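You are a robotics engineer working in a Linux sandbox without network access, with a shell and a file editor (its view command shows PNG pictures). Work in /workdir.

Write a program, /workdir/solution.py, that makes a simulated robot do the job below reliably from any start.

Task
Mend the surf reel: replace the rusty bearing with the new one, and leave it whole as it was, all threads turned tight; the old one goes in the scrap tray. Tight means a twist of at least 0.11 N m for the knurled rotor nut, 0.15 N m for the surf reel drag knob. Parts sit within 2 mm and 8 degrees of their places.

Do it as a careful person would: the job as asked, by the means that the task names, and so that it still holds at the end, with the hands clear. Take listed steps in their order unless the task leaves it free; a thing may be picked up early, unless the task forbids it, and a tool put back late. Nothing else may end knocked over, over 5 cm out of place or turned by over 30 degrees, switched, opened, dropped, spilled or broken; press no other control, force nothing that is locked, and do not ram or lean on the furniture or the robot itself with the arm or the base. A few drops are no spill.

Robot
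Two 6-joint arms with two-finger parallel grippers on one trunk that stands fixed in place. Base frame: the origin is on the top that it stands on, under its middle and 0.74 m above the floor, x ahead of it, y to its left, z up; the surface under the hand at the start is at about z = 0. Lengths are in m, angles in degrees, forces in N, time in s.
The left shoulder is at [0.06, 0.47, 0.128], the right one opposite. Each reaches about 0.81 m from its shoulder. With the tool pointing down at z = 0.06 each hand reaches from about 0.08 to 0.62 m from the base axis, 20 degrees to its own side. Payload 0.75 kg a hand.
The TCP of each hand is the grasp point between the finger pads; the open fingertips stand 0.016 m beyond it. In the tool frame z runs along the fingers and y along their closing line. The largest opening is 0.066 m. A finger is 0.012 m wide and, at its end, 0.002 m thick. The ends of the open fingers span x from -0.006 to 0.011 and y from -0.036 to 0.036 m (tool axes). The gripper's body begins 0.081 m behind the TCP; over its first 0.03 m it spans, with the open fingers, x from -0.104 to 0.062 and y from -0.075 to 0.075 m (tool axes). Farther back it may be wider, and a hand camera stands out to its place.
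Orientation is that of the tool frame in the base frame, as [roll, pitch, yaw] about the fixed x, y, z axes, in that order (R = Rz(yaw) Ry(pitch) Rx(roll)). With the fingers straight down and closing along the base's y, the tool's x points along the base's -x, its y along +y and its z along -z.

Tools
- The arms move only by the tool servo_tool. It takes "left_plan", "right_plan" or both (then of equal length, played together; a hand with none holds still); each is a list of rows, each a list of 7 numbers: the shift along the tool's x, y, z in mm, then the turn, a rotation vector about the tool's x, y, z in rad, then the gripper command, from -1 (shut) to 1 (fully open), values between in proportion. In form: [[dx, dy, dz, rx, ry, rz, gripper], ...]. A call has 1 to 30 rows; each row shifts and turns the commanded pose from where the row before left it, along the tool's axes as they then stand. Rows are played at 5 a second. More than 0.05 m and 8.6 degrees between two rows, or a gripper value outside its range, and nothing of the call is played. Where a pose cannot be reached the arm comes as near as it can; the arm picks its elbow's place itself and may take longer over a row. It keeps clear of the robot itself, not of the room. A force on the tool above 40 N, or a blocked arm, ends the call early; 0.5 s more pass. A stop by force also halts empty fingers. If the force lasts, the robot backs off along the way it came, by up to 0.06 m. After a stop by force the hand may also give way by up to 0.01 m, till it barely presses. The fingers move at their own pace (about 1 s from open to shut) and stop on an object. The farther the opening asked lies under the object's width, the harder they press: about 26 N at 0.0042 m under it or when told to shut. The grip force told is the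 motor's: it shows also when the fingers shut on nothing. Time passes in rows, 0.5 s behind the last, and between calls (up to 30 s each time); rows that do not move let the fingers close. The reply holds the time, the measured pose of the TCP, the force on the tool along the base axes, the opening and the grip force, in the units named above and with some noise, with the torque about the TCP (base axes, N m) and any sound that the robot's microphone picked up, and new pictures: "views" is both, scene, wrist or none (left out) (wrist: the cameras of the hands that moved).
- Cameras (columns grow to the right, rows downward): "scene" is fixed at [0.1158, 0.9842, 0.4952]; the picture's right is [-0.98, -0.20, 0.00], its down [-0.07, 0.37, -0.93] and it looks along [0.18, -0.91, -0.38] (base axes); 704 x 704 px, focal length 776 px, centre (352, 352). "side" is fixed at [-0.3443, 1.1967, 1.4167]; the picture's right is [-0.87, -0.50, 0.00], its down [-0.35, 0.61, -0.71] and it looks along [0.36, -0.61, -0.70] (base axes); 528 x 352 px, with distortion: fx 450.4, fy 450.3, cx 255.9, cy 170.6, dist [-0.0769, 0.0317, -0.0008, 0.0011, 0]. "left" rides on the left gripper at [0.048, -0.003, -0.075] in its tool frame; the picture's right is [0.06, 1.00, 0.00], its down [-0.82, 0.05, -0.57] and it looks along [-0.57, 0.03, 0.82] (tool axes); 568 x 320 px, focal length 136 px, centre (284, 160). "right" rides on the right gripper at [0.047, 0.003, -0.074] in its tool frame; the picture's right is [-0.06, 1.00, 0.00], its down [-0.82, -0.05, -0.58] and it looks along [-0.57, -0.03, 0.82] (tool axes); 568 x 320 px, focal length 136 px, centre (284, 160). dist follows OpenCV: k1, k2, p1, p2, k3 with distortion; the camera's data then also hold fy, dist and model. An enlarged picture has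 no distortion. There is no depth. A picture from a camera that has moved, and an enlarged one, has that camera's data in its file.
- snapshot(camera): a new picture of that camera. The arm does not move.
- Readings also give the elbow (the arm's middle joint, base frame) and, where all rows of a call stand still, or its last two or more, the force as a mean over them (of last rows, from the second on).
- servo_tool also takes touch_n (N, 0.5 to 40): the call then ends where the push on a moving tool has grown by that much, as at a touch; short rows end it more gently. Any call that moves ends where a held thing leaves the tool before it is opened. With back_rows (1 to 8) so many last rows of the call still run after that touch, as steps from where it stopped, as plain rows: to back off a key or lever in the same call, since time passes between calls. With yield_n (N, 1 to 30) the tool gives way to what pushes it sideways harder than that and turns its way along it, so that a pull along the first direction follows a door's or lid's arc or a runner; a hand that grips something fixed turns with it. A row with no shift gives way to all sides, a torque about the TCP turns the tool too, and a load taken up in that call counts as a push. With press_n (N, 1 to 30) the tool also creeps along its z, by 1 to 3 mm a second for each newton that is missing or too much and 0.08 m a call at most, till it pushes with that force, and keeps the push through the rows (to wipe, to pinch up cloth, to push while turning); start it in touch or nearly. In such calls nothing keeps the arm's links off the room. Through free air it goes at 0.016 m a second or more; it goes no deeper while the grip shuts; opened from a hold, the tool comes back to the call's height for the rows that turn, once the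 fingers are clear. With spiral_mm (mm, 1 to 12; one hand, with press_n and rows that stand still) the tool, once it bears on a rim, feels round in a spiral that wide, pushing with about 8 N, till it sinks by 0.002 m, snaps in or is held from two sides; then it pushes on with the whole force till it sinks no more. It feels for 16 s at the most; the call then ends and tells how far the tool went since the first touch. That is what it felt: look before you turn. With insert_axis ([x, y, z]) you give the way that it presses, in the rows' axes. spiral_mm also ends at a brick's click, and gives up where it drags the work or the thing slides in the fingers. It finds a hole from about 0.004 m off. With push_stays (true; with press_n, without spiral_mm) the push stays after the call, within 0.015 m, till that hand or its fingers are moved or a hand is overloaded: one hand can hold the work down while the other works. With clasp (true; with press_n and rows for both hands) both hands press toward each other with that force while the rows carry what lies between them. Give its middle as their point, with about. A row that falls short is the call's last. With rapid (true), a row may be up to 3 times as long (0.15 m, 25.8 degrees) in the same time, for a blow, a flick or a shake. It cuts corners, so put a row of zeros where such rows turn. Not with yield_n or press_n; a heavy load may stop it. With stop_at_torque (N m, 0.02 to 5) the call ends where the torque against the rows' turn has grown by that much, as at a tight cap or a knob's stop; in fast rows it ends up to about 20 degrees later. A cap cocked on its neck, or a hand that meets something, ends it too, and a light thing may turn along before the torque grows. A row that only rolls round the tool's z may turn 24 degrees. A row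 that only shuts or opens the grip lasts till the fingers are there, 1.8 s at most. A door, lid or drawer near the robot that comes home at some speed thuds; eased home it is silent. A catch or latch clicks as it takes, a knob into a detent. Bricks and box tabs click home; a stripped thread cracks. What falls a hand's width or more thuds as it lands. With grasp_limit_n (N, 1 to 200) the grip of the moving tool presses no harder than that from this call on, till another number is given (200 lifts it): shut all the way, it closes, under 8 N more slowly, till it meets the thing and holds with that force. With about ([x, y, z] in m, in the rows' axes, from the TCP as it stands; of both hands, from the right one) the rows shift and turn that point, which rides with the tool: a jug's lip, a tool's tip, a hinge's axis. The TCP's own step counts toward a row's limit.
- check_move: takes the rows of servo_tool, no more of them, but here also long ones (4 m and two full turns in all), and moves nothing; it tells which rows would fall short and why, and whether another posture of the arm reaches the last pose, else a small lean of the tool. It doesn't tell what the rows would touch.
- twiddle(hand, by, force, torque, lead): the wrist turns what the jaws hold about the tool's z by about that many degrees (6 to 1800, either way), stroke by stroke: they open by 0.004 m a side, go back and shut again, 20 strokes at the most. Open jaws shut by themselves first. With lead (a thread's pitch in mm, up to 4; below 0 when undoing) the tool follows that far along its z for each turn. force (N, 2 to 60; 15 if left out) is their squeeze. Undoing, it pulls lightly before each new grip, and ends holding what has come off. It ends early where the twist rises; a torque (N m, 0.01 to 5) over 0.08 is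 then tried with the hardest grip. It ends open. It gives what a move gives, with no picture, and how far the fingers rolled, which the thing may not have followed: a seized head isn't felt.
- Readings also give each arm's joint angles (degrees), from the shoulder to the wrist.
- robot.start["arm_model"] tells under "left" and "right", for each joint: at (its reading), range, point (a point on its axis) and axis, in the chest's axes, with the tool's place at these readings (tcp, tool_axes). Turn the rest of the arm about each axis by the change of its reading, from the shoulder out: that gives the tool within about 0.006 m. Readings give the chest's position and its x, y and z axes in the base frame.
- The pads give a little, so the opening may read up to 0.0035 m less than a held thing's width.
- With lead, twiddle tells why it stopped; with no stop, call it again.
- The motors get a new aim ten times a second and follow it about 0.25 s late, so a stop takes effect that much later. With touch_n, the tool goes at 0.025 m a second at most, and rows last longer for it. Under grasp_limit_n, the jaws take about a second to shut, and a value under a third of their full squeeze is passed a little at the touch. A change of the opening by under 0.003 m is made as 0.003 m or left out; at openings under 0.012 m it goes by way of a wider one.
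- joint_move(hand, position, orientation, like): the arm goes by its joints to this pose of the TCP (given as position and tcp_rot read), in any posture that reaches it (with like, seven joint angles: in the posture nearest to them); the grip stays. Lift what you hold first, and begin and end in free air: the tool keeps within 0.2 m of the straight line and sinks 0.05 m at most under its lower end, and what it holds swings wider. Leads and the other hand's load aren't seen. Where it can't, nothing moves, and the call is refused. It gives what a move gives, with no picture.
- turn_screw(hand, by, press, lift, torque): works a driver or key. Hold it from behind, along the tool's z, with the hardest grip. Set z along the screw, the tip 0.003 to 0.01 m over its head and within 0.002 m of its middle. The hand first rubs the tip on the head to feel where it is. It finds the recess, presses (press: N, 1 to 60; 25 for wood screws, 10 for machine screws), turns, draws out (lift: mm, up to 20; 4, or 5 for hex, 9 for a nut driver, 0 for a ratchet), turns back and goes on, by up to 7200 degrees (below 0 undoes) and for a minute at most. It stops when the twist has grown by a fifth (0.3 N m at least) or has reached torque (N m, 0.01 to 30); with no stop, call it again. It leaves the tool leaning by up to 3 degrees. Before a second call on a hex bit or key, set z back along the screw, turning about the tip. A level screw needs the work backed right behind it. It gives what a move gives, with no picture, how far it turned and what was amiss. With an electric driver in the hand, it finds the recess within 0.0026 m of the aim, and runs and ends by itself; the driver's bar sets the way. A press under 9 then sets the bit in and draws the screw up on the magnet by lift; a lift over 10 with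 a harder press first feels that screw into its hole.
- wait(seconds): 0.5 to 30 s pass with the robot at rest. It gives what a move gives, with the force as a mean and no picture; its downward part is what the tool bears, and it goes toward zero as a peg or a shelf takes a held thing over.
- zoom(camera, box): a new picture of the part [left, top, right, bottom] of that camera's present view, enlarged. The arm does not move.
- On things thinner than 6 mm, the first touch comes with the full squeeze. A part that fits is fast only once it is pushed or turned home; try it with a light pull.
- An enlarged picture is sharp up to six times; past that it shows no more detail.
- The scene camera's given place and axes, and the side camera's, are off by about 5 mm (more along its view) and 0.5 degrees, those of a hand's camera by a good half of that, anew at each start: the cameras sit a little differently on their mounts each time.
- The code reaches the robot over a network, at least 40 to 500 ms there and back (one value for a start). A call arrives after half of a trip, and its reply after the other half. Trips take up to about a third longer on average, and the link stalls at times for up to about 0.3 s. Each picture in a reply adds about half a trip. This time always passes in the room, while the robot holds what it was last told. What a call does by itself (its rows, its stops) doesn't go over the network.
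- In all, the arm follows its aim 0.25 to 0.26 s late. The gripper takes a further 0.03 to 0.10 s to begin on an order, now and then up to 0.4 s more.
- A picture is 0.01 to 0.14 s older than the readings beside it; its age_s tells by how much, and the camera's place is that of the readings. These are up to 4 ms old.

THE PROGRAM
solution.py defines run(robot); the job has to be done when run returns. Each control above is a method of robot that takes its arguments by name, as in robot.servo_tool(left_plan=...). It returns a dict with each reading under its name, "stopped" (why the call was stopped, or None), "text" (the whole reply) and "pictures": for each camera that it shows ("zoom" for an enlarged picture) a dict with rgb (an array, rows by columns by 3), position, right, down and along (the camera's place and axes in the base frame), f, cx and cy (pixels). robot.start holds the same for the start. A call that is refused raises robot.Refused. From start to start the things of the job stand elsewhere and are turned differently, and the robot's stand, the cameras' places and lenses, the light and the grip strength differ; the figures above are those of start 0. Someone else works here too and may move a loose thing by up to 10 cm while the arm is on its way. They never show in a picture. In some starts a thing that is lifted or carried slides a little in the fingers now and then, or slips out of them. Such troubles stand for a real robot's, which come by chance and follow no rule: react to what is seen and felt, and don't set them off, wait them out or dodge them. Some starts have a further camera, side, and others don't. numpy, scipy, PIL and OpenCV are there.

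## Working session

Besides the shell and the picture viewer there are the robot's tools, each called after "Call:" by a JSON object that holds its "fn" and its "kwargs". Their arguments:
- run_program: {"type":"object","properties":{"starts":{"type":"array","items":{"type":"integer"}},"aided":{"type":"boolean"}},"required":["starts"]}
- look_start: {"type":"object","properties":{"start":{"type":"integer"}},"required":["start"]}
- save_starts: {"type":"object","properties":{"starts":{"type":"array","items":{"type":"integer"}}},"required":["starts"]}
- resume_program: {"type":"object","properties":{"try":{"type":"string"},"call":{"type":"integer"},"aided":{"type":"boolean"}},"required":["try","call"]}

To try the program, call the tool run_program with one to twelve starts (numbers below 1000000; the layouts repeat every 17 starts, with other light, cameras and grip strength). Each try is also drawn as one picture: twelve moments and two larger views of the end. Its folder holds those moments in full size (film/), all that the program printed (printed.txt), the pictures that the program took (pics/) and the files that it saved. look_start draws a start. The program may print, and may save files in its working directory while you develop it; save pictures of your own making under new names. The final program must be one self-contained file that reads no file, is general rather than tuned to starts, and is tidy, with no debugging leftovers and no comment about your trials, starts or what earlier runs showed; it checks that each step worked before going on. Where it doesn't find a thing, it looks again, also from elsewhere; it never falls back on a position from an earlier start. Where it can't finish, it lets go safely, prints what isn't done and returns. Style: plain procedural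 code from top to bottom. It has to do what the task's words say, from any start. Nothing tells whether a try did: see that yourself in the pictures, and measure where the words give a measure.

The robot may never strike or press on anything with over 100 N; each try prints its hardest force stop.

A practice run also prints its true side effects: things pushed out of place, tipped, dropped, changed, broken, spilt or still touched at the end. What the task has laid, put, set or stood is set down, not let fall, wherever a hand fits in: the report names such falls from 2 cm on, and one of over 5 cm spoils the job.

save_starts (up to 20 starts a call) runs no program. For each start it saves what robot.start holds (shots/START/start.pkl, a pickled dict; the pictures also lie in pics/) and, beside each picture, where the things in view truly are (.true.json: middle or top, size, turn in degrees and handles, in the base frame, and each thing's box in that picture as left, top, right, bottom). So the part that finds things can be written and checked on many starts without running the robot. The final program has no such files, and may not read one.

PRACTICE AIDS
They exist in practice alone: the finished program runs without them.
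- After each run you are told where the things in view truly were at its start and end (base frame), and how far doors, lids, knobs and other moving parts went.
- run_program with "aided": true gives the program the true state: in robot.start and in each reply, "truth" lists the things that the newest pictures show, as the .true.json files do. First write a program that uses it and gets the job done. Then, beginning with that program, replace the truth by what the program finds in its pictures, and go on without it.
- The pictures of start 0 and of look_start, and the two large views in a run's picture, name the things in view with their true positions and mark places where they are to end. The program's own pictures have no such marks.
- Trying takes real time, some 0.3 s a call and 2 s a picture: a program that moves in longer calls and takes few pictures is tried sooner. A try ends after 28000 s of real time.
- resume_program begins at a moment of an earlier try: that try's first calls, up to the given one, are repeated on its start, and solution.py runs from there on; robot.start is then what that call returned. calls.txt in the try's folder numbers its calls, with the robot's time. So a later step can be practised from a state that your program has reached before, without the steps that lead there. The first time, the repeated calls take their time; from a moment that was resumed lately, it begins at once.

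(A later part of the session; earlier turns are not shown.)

```bash
cd /workdir && ls && wc -l src/*.py && cat mk.sh && cat src/a_base.py src/b_arm.py
```

```text
__pycache__
ba1.py
ba2.py
e.py
ed.py
empty.py
fake.py
fing1.py
fing2.py
fits
geo.py
kin1.py
kin2.py
layouts.pkl
lg.sh
lib.py
lib0.py
mk.sh
mont.py
pics
runs
shots
solution.py
src
start0
t.py
ts4.pkl
v
x.py
x1.py
x2.py
x3.py
x4.py
x5.py
x6.py
x7.py
x8.py
xh.py
   79 src/a_base.py
  248 src/b_arm.py
  155 src/c_see.py
  102 src/d_stand.py
   79 src/dev.py
  162 src/e_parts.py
  194 src/f_plan.py
  200 src/g_look.py
  469 src/h_work.py
 1688 total
#!/bin/bash
# usage: mk.sh main.py
cd /workdir; cat src/a_base.py src/dev.py src/[b-y]_*.py $1 > solution.py; python3 -m py_compile solution.py
"""Replace the rusty bearing of the surf reel and put the reel together again."""
import itertools
from types import SimpleNamespace

import cv2
import numpy as np
from scipy.spatial.transform import Rotation

MM = 0.001
UP = np.array([0.0, 0.0, 1.0])


class GiveUp(Exception):
    """The job cannot be finished."""


class Setback(Exception):
    """A step went wrong and may be tried again."""


# ---------------------------------------------------------------- geometry

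def frame(position=(0, 0, 0), rotation=np.eye(3)):
    pose = np.eye(4)
    pose[:3, :3], pose[:3, 3] = rotation, position
    return pose


def turned(vector):
    return cv2.Rodrigues(np.array(vector, float))[0]


def turn_of(rotation):
    return Rotation.from_matrix(rotation).as_rotvec()


def carry(pose, points):
    return np.asarray(points, float) @ pose[:3, :3].T + pose[:3, 3]


def inverse(pose):
    return frame(-pose[:3, :3].T @ pose[:3, 3], pose[:3, :3].T)


def shifted(pose, shift):
    return frame(pose[:3, 3] + shift, pose[:3, :3])


def nudged(pose, step):
    """The pose shifted by step[:3] and turned about its own origin by step[3:]."""
    return frame(pose[:3, 3] + step[:3], turned(step[3:]) @ pose[:3, :3])


def gap(start, goal):
    return np.r_[goal[:3, 3] - start[:3, 3], turn_of(goal[:3, :3] @ start[:3, :3].T)]


def yawed(degrees):
    return turned(np.radians(degrees) * UP)


def downward(yaw):
    """Fingers straight down, the hand's camera looking along the heading yaw."""
    return yawed(yaw) @ np.diag([-1.0, 1.0, -1.0])


def heading(vector):
    return np.degrees(np.arctan2(vector[1], vector[0]))


def wrapped(degrees, period=360):
    return (degrees + period / 2) % period - period / 2


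def circle(count):
    angles = np.linspace(0, 2 * np.pi, count, endpoint=False)
    return np.c_[np.cos(angles), np.sin(angles), np.zeros(count)]


# ---------------------------------------------------------------- arms

JOINTS = [0, 1, 3, 4, 5, 6]
PLAY = np.radians([0.10, 0.70, 0.32, 0.15, 0.22, 0.12])   # half the friction band of each joint
FULL_WIDTH = 66 * MM
TIP, TOUCH = 16 * MM, 17.3 * MM                           # fingertips beyond the TCP, as seen and as felt
WRIST = np.array([0, 0, -0.2])                            # in the tool's frame
REACH = 0.594                                             # of the wrist from the shoulder


def new_hand(robot, name):
    model, chest = robot.start['arm_model'][name], np.array(robot.start['chest position'])
    axes = np.array(model['axis'])[JOINTS]
    hand = SimpleNamespace(
        robot=robot, name=name, grip=1.0, offsets=np.zeros(6), way=np.zeros(6), sag=np.zeros(6), located=False,
        load=None, hold=None,
        zero=np.radians(model['at'])[JOINTS], limits=np.radians(model['range'])[JOINTS],
        pivots=np.array(model['point'])[JOINTS] + chest, axes=axes / np.linalg.norm(axes, axis=1)[:, None],
        tool=frame(model['tcp'] + chest, Rotation.from_matrix(np.transpose(model['tool_axes'])).as_matrix()))
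    hand.sense = np.sign(hand.axes[5] @ hand.tool[:3, 2])
    note(hand, robot.start)
    hand.sent = hand.joints.copy()
    hand.first_picture = robot.start['pictures'][name]
    hand.told_mount = inverse(forward(hand, hand.joints)[0]) @ camera_pose(hand.first_picture)
    hand.mount = hand.told_mount
    return hand


def forward(hand, joints):
    """Tool pose, Jacobian and joint places at these joint angles."""
    pose, pivots, axes = np.eye(4), np.zeros((6, 3)), np.zeros((6, 3))
    for j in range(6):
        pivots[j], axes[j] = carry(pose, hand.pivots[j]), pose[:3, :3] @ hand.axes[j]
        turn = turned(hand.axes[j] * (joints[j] - hand.zero[j]))
        pose = pose @ frame(hand.pivots[j] - turn @ hand.pivots[j], turn)
    pose = pose @ hand.tool
    return pose, np.r_[np.cross(axes, pose[:3, 3] - pivots).T, axes.T], pivots


def solve(hand, goal, joints):
    """Joint angles near the given ones that put the tool at the goal, or None."""
    for _ in range(30):
        pose, jacobian, _ = forward(hand, joints)
        miss = gap(pose, goal)
        if np.abs(miss).max() < 1e-5:
            return joints
        step = np.linalg.solve(jacobian.T @ jacobian + 1e-7 * np.eye(6), jacobian.T @ miss)
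        joints = joints + step * min(1, 0.4 / np.abs(step).max())
    return None


def note(hand, reply):
    """Take over the readings of a reply."""
    read = frame(reply[hand.name + '_position'],
                 Rotation.from_euler('xyz', reply[hand.name + '_tcp_rot'], degrees=True).as_matrix())
    coarse = np.radians(reply[hand.name + '_joint angles'])[JOINTS]
    fine = solve(hand, read, coarse)
    hand.joints = fine if fine is not None and np.abs(fine - coarse).max() < 0.01 else coarse
    hand.width = reply[hand.name + '_grip_width']
    hand.reply = reply


def tool_pose(hand):
    """Where the tool truly is, as far as the pictures have told."""
    return forward(hand, hand.joints + hand.offsets)[0]


def holding(hand):
    return hand.load is not None and abs(hand.width - hand.load.width) < 2.5 * MM


def play(hand, rows, **options):
    """Play rows. False if they ended at the torque asked for; any other stop ends the step that asked for them."""
    for first in range(0, len(rows), 30):
        plan = [[float(v) for v in row] for row in rows[first:first + 30]]
        try:
            note(hand, hand.robot.servo_tool(**{hand.name + '_plan': plan}, **options))
            trouble = hand.reply['stopped'] or 'short by' in hand.reply['text'] and 'the arm fell short'
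        except hand.robot.Refused as refusal:
            trouble = str(refusal)
        if trouble and 'torque grew' in trouble:
            hand.sent = np.r_[hand.sent[:5], hand.joints[5]]
            return False
        if trouble:
            show('STOPPED', hand)  # DEV
            hand.sent, hand.way = hand.joints.copy(), np.zeros(6)
            raise Setback(trouble)
        if hand.load and not holding(hand):
            raise Setback('the %s slipped out' % hand.load.name)
    return True


def still(hand, count=1):
    return [[0] * 6 + [hand.grip]] * count


def command(hand, aims, rest=1, wiggle=0):
    """Send the motors through these joint angles, after each twisting to and fro by the wiggle."""
    rows = []
    for aim in aims:
        step = inverse(forward(hand, hand.sent)[0]) @ forward(hand, aim)[0]
        rows.append([*step[:3, 3] / MM, *turn_of(step[:3, :3]), hand.grip])
        rows += [[0, 0, 0, 0, 0, np.radians(twist), hand.grip] for twist in (wiggle, -wiggle) if wiggle]
        hand.sent, wiggle = aim, -wiggle
    play(hand, rows + still(hand, rest))


def lead(hand, path):
    """Aims that take the joints through the path, each led by its friction band where it turns round."""
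    lag, turning_point, aims = hand.sent - hand.joints, hand.joints.copy(), []
    for joints in path:
        moved = np.abs(joints - turning_point) > np.radians(0.04)
        way = np.where(moved, np.sign(joints - turning_point), hand.way)
        lag += (way - hand.way) * PLAY
        turning_point[moved], hand.way = joints[moved], way
        aims.append(joints + lag)
    return aims


def relax(hand):
    """Stop pushing on whatever the tool touches."""
    hand.way = np.zeros(6)
    command(hand, [hand.joints + hand.sag])


def roll(hand, degrees, sink=0.0, **options):
    """Turn about the tool's own axis, clockwise from above, and advance along it."""
    count = int(np.ceil(abs(degrees) / 23))
    goal = forward(hand, hand.sent)[0] @ frame([0, 0, sink], yawed(degrees))
    hand.sent = solve(hand, goal, hand.sent + np.radians([0, 0, 0, 0, 0, hand.sense * degrees]))
    return play(hand, [[0, 0, sink / MM / count, 0, 0, np.radians(degrees / count), hand.grip]] * count, **options)


def stretch(hand, pose):
    return np.linalg.norm(carry(pose, WRIST) - hand.pivots[1])


def within_reach(hand, pose):
    """The pose, pointed away from the shoulder as far as the arm needs to get there."""
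    axis = yawed(heading(pose[:3, 3] - hand.pivots[1])) @ [0, -1, 0]
    for lean in np.radians(np.arange(0, 45, 0.5)):
        leaned = frame(pose[:3, 3], turned(lean * axis) @ pose[:3, :3])
        if stretch(hand, leaned) <= REACH:
            break
    return leaned


def line_to(hand, goal, stride):
    """Joint path that takes the tool straight to the goal."""
    start, joints = tool_pose(hand), hand.joints + hand.offsets
    way = gap(start, goal)
    end = posture_for(hand, within_reach(hand, goal))
    if end is None:
        raise Setback('the %s hand cannot reach %s' % (hand.name, goal[:3, 3].round(3)))
    turn = wrapped(heading(goal[:3, 1]) - heading(start[:3, 1]))
    turn += 360 * round((np.degrees((end - joints) @ forward(hand, joints)[1][5]) - turn) / 360)
    lean = turn_of(yawed(-turn) @ goal[:3, :3] @ start[:3, :3].T)
    count = int(np.ceil(max(np.linalg.norm(way[:3]) / stride, np.hypot(turn, np.degrees(np.linalg.norm(lean))) / 6.2, 1)))
    while True:
        poses = [within_reach(hand, frame(start[:3, 3] + share * way[:3],
                                          yawed(share * turn) @ turned(share * lean) @ start[:3, :3]))
                 for share in np.arange(count + 1) / count]
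        if max(np.linalg.norm(gap(a, b)[3:]) for a, b in zip(poses, poses[1:])) < np.radians(6.3):
            break
        count += 1
    path = []
    for pose in poses[1:]:
        joints = solve(hand, pose, joints)
        if joints is None:
            raise Setback('the %s hand finds no way to %s' % (hand.name, goal[:3, 3].round(3)))
        path.append(joints - hand.offsets)
    return path


def posture_for(hand, goal):
    """The elbow-up joint angles for the goal, or None."""
    swing = heading(carry(goal, WRIST) - hand.pivots[1])
    turn = wrapped(swing - heading(goal[:3, 1]) + 90)
    return solve(hand, goal, np.radians([hand.axes[0, 2] * swing, 10, 70, 0, 100, hand.sense * turn]))


def move(hand, goal, stride=0.035, rest=1):
    command(hand, lead(hand, line_to(hand, goal, stride)), rest)


def settle(hand, goal, across=0.5 * MM, height=1.5 * MM, tilt=0.8, tries=8):
    """Close in on a nearby goal; the sticky wrist is left alone while the tilt is good enough."""
    goal = within_reach(hand, goal)
    for attempt in range(tries + 1):
        pose, jacobian, _ = forward(hand, hand.joints + hand.offsets)
        miss = gap(pose, goal)
        askew = np.degrees(np.linalg.norm(miss[3:5])) > tilt or np.degrees(abs(miss[5])) > 1.5
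        level = abs(miss[2]) < height
        if np.linalg.norm(miss[:2]) < across and level and not askew:
            hand.sag = hand.sent - hand.joints - hand.way * PLAY
            log('settled', attempt, (miss[:3] / MM).round(1), np.degrees(miss[3:]).round(1))  # DEV
            return True
        if attempt == tries:
            break
        step = np.zeros(6)
        if askew:
            step = np.linalg.solve(jacobian, miss)
        else:
            weight = np.array([1, 1, 0.15 if level else 1])
            lever = jacobian[:3, :3] * weight[:, None]
            step[:3] = np.linalg.solve(lever.T @ lever + np.diag([1e-5, 2e-3 if level else 1e-4, 1e-4]),
                                       lever.T @ (miss[:3] * weight))
        step *= min(1, np.radians(2.5) / np.abs(step).max())
        command(hand, lead(hand, [hand.joints + step]))
    log('NOT settled', (miss[:3] / MM).round(1), np.degrees(miss[3:]).round(1))  # DEV
    return False


def slide(hand, goal, stride=1.5 * MM, push=5.0, lag=4.5 * MM, wiggle=0):
    """Go to the goal in short steps. False where something holds the tool back."""
    path = line_to(hand, goal, stride)
    aims = lead(hand, path)
    places = [forward(hand, joints)[0][:3, 3] for joints in [hand.joints] + path]
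    way, behind = (places[-1] - places[0]) / np.linalg.norm(places[-1] - places[0]), 0.0
    for first in range(0, len(path), 2):
        command(hand, aims[first:first + 2], 1, wiggle)
        before, behind = behind, (places[min(first + 2, len(path))] - forward(hand, hand.joints)[0][:3, 3]) @ way
        force = -way @ hand.reply[hand.name + '_wrist_force']
        log('   slide z %.1f behind %.1f force %.1f' % (tool_pose(hand)[2, 3] / MM, behind / MM, force), (gap(goal, tool_pose(hand))[:2] / MM).round(1), np.degrees(tool_pose(hand)[:2, 2]).round(1))  # DEV
        if behind > lag or force > push * (1 if behind - before > stride / 2 else 1.8):
            return False
    return True


def dip(hand, depth):
    """Lower the tool by the shoulder alone, so that no other joint slips and takes it aside."""
    joints = hand.joints + hand.offsets
    slide(hand, forward(hand, joints - np.eye(6)[1] * depth / forward(hand, joints)[1][2, 1])[0], 1.2 * MM)


def set_width(hand, width):
    hand.grip = float(np.clip(2 * width / FULL_WIDTH - 1, -1, 1))
    play(hand, still(hand))


def tool_yaw(hand):
    return heading(tool_pose(hand)[:3, 1]) - 90


def wrist_angle(hand):
    return hand.sense * np.degrees(hand.joints[5])
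```

```bash
cd /workdir && cat src/c_see.py src/d_stand.py
```

```text
# ---------------------------------------------------------------- pictures

RED, BLUE, GREY = np.array([1.0, 0, 0]), np.array([0, 0, 1.0]), np.ones(3) / 3
GREEN = np.array([0, 1.0, 0])
TINTS = {   # least and most of log(red / green) and log(blue / green)
    'wood': ((0.12, -0.60), (0.46, -0.18)), 'grey': ((-0.2, -0.23), (0.23, 0.2)), 'blue': ((-9, 0.25), (-0.2, 9)),
    'red': ((0.45, -0.2), (9, 9)), 'brass': ((-9, -9), (9, -0.62))}


def camera_pose(picture):
    axes = np.c_[picture['right'], picture['down'], picture['along']]
    return frame(picture['position'], Rotation.from_matrix(axes).as_matrix())


def view_of(hand, picture):
    """A picture of the hand's camera with the camera's true pose."""
    joints = solve(hand, camera_pose(picture) @ inverse(hand.told_mount), hand.joints)
    joints = hand.joints if joints is None else joints
    tool = forward(hand, joints + hand.offsets)[0]
    return SimpleNamespace(
        rgb=cv2.GaussianBlur(np.asarray(picture['rgb'], np.float32), (0, 0), 0.8), joints=joints, tool=tool,
        pose=tool @ hand.mount, f=picture['f'], centre=np.array([picture['cx'], picture['cy']]) - 0.5)


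def project(view, points, pose=None):
    local = carry(inverse(view.pose if pose is None else pose), points)
    return view.centre + view.f * local[..., :2] / np.maximum(local[..., 2:], 0.005)


def look(hand, points=None, margin=5):
    """A new picture, enlarged round the points if there are any."""
    if points is None:
        return keep(hand, view_of(hand, hand.robot.snapshot(camera=hand.name)['pictures'][hand.name]))
    whole = hand.first_picture
    size = np.array(whole['rgb'].shape[1::-1])
    pixels = project(SimpleNamespace(pose=tool_pose(hand) @ hand.mount, f=whole['f'],
                                     centre=np.array([whole['cx'], whole['cy']])), points)
    low, high = np.clip(pixels.min(0) - margin, 0, size), np.clip(pixels.max(0) + margin, 0, size)
    half = size / 2 * np.clip(((high - low) / size).max(), 1 / 6, 1)
    middle = np.clip((low + high) / 2, half, size - half)
    box = [int(round(v)) for v in (*(middle - half), *(middle + half))]
    return keep(hand, view_of(hand, hand.robot.zoom(camera=hand.name, box=box)['pictures']['zoom']))


def colours(view, pixels):
    """Colours at the pixels, NaN outside the picture."""
    flat = np.clip(pixels, -9999, 9999).astype(np.float32).reshape(-1, 2)
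    grid = np.resize(flat, (len(flat) // 1024 + 1, 1024, 2))
    found = cv2.remap(view.rgb, grid, None, cv2.INTER_LINEAR, borderValue=(np.nan,) * 3)
    return found.reshape(-1, 3)[:len(flat)].reshape(*pixels.shape[:-1], 3)


def tinted(rgb, tint):
    logs = np.log(rgb + 8)
    shade = logs[..., ::2] - logs[..., 1:2]
    return ((shade > TINTS[tint][0]) & (shade < TINTS[tint][1])).all(-1)


def woodiness(rgb):
    return (rgb[..., 0] - rgb[..., 2]) / (rgb[..., 0] + rgb[..., 2] + 12)


def plan_view(view, middle, half, step):
    """The picture redrawn on the level plane through middle: rows along x, columns along y."""
    ticks = np.arange(-round(half / step), round(half / step) + 1) * step
    points = np.stack(np.meshgrid(ticks, ticks, [0.0], indexing='ij'), -1)[:, :, 0] + middle
    return colours(view, project(view, points)), points


def edge(points, along, rising, channel):
    """Rows of an outline: a point, the edge's direction, the side where the channel is brighter, the channel."""
    return np.hstack(np.broadcast_arrays(np.asarray(points, float), along, rising, channel))


def ring_edge(middle, radius, count, sign, channel):
    """A level circle; sign 1 where it is brighter outside."""
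    outward = circle(count)
    return edge(middle + radius * outward, np.cross(UP, outward), sign * outward, channel)


def edge_pixels(view, outline, camera):
    points = outline[:, :3]
    pixels = project(view, points, camera)
    along = project(view, points + 1e-5 * outline[:, 3:6], camera) - pixels
    normals = along[:, ::-1] * [-1, 1] / (np.linalg.norm(along, axis=1)[:, None] + 1e-12)
    rising = project(view, points + 1e-5 * outline[:, 6:9], camera) - pixels
    return pixels, normals * np.sign((rising * normals).sum(1))[:, None]


def nearest_edges(view, outline, pixels, normals, reach):
    """For each outline point, the distance along its normal to the best edge, and whether there is one."""
    steps = np.arange(-reach - 1, reach + 1.01, 0.5)
    profile = colours(view, pixels[:, None] + steps[:, None] * normals[:, None])
    profile = (profile * outline[:, None, 9:]).sum(2)
    slope, steps = np.nan_to_num(profile[:, 2:] - profile[:, :-2], nan=-999), steps[1:-1]
    best = np.clip((slope * np.exp(-0.5 * (steps / reach) ** 2)).argmax(1), 1, len(steps) - 2)
    before, peak, after = (slope[np.arange(len(best)), best + k] for k in (-1, 0, 1))
    found = (peak > 3) & (peak >= before) & (peak >= after) & (before > -999) & (after > -999)
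    return steps[best] + 0.25 * np.clip((before - after) / (before - 2 * peak + after - 1e-9), -2, 2), found


def fit_outline(view, outline, camera_at, spread, reaches, start=None, slack=1.0):
    """Fit the parameters of camera_at(parameters), the camera's pose in the outline's frame, to the edges.

    spread is how far each parameter is expected to lie from zero. Gives the parameters, which outline
    points lie on an edge, and the covariance of the parameters.
    """
    spread = np.array(spread, float)
    values = np.zeros(len(spread)) if start is None else start / spread
    for reach in reaches:
        pixels, normals = edge_pixels(view, outline, camera_at(values * spread))
        distance, found = nearest_edges(view, outline, pixels, normals, reach)
        slopes = np.transpose([((project(view, outline[:, :3], camera_at((values + step) * spread)) - pixels)
                                * normals).sum(1) / 1e-3 for step in np.eye(len(spread)) * 1e-3])
        change = np.zeros(len(spread))
        for scale in np.geomspace(reach, max(reach / 8, 0.5), 8):
            weights = found / (1 + ((distance - slopes @ change) / scale) ** 2) ** 2 / max(scale, 1) ** 2
            normal = slopes.T @ (weights[:, None] * slopes) + np.eye(len(spread))
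            change = np.linalg.solve(normal, slopes.T @ (weights * distance) - values)
        values = values + change
    return values * spread, found & (np.abs(distance - slopes @ change) < slack), np.linalg.inv(normal) * np.outer(spread, spread)


def contrast(view, outline, pixels, normals, reach):
    """How well edges stand at the pixels, for any number of leading axes."""
    sides = [(colours(view, pixels + k * reach * normals) * outline[:, 9:]).sum(-1) for k in (1, -1)]
    return np.tanh(np.nan_to_num(sides[0] - sides[1]) / 25).mean(-1)


def finger_outline(width):
    edges = []
    for side in (-1, 1):
        near = np.array([8.34 * MM, side * (width / 2 - 0.13 * MM), TIP])
        for start, way, lengths, rising in (
                (near + [0, side * 2.13 * MM, 0], [0.21, side * 0.417, -1], np.linspace(1, 14, 14), [1, 0, 0]),
                (near, [-1, 0, 0], np.linspace(1.2, 8.6, 10), [0, -side, 0]),
                (near - [9.82 * MM, 0, 0], [-0.357, side * 0.1, -1], np.linspace(1.5, 30, 14), [0, -side, 0])):
            edges.append(edge(start + np.outer(lengths * MM, way), way, rising, GREY))
    return np.vstack(edges)


def fit_mount(hand):
    """The share of the open fingers' outline that is seen, and how the camera sits on the gripper by it."""
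    outline = finger_outline(hand.width)
    view = look(hand, carry(tool_pose(hand), outline[:, :3]), 16)
    pixels, normals = edge_pixels(view, outline, hand.told_mount)
    shifts = np.array(list(itertools.product(range(-10, 11), range(-10, 11), range(-10, 11, 2)))) * MM
    scores = contrast(view, outline, project(view, outline[:, :3] - shifts[:, None], hand.told_mount), normals, 4)
    step, good, _ = fit_outline(view, outline, lambda s: nudged(hand.told_mount, s), [4 * MM] * 3 + [0.004] * 3,
                                (6, 4, 3, 3), np.r_[shifts[scores.argmax()], 0, 0, 0])
    log('mount', hand.name, (step[:3] / MM).round(1), np.degrees(step[3:]).round(2), good.mean().round(2))  # DEV
    draw(view, outline, nudged(hand.told_mount, step), good, 'mount')  # DEV
    return good.mean(), nudged(hand.told_mount, step)


# ---------------------------------------------------------------- the stand

PLATE = np.array([[-43.7, -45.1], [146.7, -45.1], [146.7, 45.1], [-43.7, 45.1]]) * MM    # the shaft stands at the origin
PLATE_TOP = 7.1 * MM
SCREWS = np.array([[x, y, 9] for x in (-34.7, 137.7) for y in (-36.1, 36.1)]) * MM
OFFSET_SPREAD, TCP_SPREAD = np.radians([2.0, 1.0, 1.0, 3.0, 3.0, 4.0]), 5 * MM


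def plate_outline(eye):
    edges = [ring_edge(screw, 4.35 * MM, 12, -1, BLUE) for screw in SCREWS]
    for start, end in zip(PLATE, np.roll(PLATE, -1, 0)):
        along = np.r_[end - start, 0] / np.linalg.norm(end - start)
        outward = np.cross(along, UP)
        start = np.r_[start, 0 if (eye[:2] - start) @ outward[:2] > 0 else PLATE_TOP]
        lengths = np.arange(3 * MM, np.linalg.norm(end - start[:2]) - 2 * MM, 4.5 * MM)
        edges.append(edge(start + np.outer(lengths, along), along, outward, RED - BLUE))
    return np.vstack(edges)


def reel_top_outline():
    return np.vstack([ring_edge(163.5 * MM * UP, 28.93 * MM, 40, -1, BLUE), ring_edge(165 * MM * UP, 23.65 * MM, 40, 1, BLUE),
                      ring_edge(167.7 * MM * UP, 16.1 * MM, 30, -1, BLUE)])


def match_plate(view, middle, yaws):
    """Pose of the plate in the plan view of a camera whose tilt is not yet known."""
    rgb, points = plan_view(view, np.r_[middle[:2], PLATE_TOP], 0.22, 2 * MM)
    wood = np.nan_to_num(np.clip((woodiness(rgb) - 0.16) / 0.06, -1, 1)).astype(np.float32)
    ticks = np.arange(-82, 83) * 2 * MM
    grid = np.stack(np.meshgrid(ticks, ticks, indexing='ij'), -1)
    best = (-np.inf, None)
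    for yaw in yaws:
        outside = (np.abs(grid @ yawed(yaw)[:2, :2] - PLATE.mean(0)) - np.ptp(PLATE, axis=0) / 2).max(-1)
        pattern = (np.clip(outside / (2 * MM), -1, 1) * (np.abs(outside) < 12 * MM)).astype(np.float32)
        scores = cv2.matchTemplate(wood, pattern, cv2.TM_CCORR) / np.abs(pattern).sum()
        row, column = np.unravel_index(scores.argmax(), scores.shape)
        if scores.max() > best[0]:
            best = scores.max(), frame(points[row + 82, column + 82] * [1, 1, 0], yawed(yaw))
    log('plate match', round(float(best[0]), 2), best[1][:2, 3], heading(best[1][:3, 0]))  # DEV
    return best[1]


def fit_stand(view, camera, tops, reaches, spread):
    """The camera's pose in the stand's frame, and whether the stand is seen well from there."""
    plate = plate_outline(camera[:3, 3])
    outline = np.vstack([plate] + tops)
    step, good, _ = fit_outline(view, outline, lambda s: nudged(camera, s), [spread] * 3 + [4 * spread] * 3, reaches)
    draw(view, outline, nudged(camera, step), good, 'stand')  # DEV
    log('stand fit', view.n, good[:48].sum(), good[48:len(plate)].sum(), good[len(plate):].sum(), (step[:3] / MM).round(1), np.degrees(step[3:]).round(2))  # DEV
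    return nudged(camera, step), good[:len(plate)].sum() >= 45 and good[len(plate):].sum() >= 40 * len(tops)


def stand_box(stand, top):
    return carry(stand, np.r_[np.c_[PLATE, np.zeros(4)], top * UP + 0.03 * circle(8)])


def first_sight(hand, rough, yaws, tops):
    """A view of the stand and the camera's pose in the stand's frame, from a rough place alone."""
    view = look(hand, stand_box(rough, 0.165), 22)
    camera = inverse(match_plate(view, rough[:3, 3], yaws)) @ view.pose
    for reaches in ((10, 8, 6, 4, 3, 3), (6, 4, 3, 3), (6, 4, 3, 3)):
        camera, seen = fit_stand(view, camera, [], reaches, 40 * MM)
    if seen and tops:
        camera, seen = fit_stand(view, camera, tops, (8, 6, 4, 3, 3), 20 * MM)
    return view, camera if seen else None


def place_stand(hand, view, camera):
    """The stand's pose in the base frame that explains the view with the least errors of the readings."""
    read = forward(hand, view.joints)[0]
    seen = read @ hand.mount @ inverse(camera)
    values = np.r_[np.zeros(6), seen[:2, 3], np.radians(heading(seen[:3, 0]))]
    for _ in range(4):
        stand = frame([*values[6:8], 0], turned(values[8] * UP))
        wanted = stand @ camera @ inverse(hand.mount)
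        pose, jacobian, _ = forward(hand, view.joints + values[:6])
        slide = np.c_[np.eye(6)[:, :2], np.r_[np.cross(UP, wanted[:3, 3] - stand[:3, 3]), UP]]
        weight = 1 / np.array([2 * MM] * 3 + [0.002] * 3)
        rows = np.r_[np.c_[jacobian, -slide] * weight[:, None], np.eye(9)[:6] / OFFSET_SPREAD[:, None],
                     np.c_[jacobian[:3], np.zeros((3, 3))] / TCP_SPREAD]
        misses = np.r_[gap(pose, wanted) * weight, -values[:6] / OFFSET_SPREAD, gap(pose, read)[:3] / TCP_SPREAD]
        values += np.linalg.lstsq(rows, misses, rcond=None)[0]
    return frame([*values[6:8], 0], turned(values[8] * UP))


def adopt(hand, view, camera):
    """Correct the hand's joint offsets so that the view's camera has this pose in the base frame."""
    joints = solve(hand, camera @ inverse(hand.mount), view.joints + hand.offsets)
    if joints is None:
        return False
    hand.offsets, hand.located = joints - view.joints, True
    view.pose, view.tool = camera, camera @ inverse(hand.mount)
    return True


def locate(hand, stand, tops, top=0.165):
    """Correct the hand's pose by a new look at the stand."""
    view = look(hand, stand_box(stand, top))
    camera, seen = fit_stand(view, inverse(stand) @ view.pose, tops, (8, 5, 3, 3), 10 * MM)
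    return seen and adopt(hand, view, stand @ camera)
```

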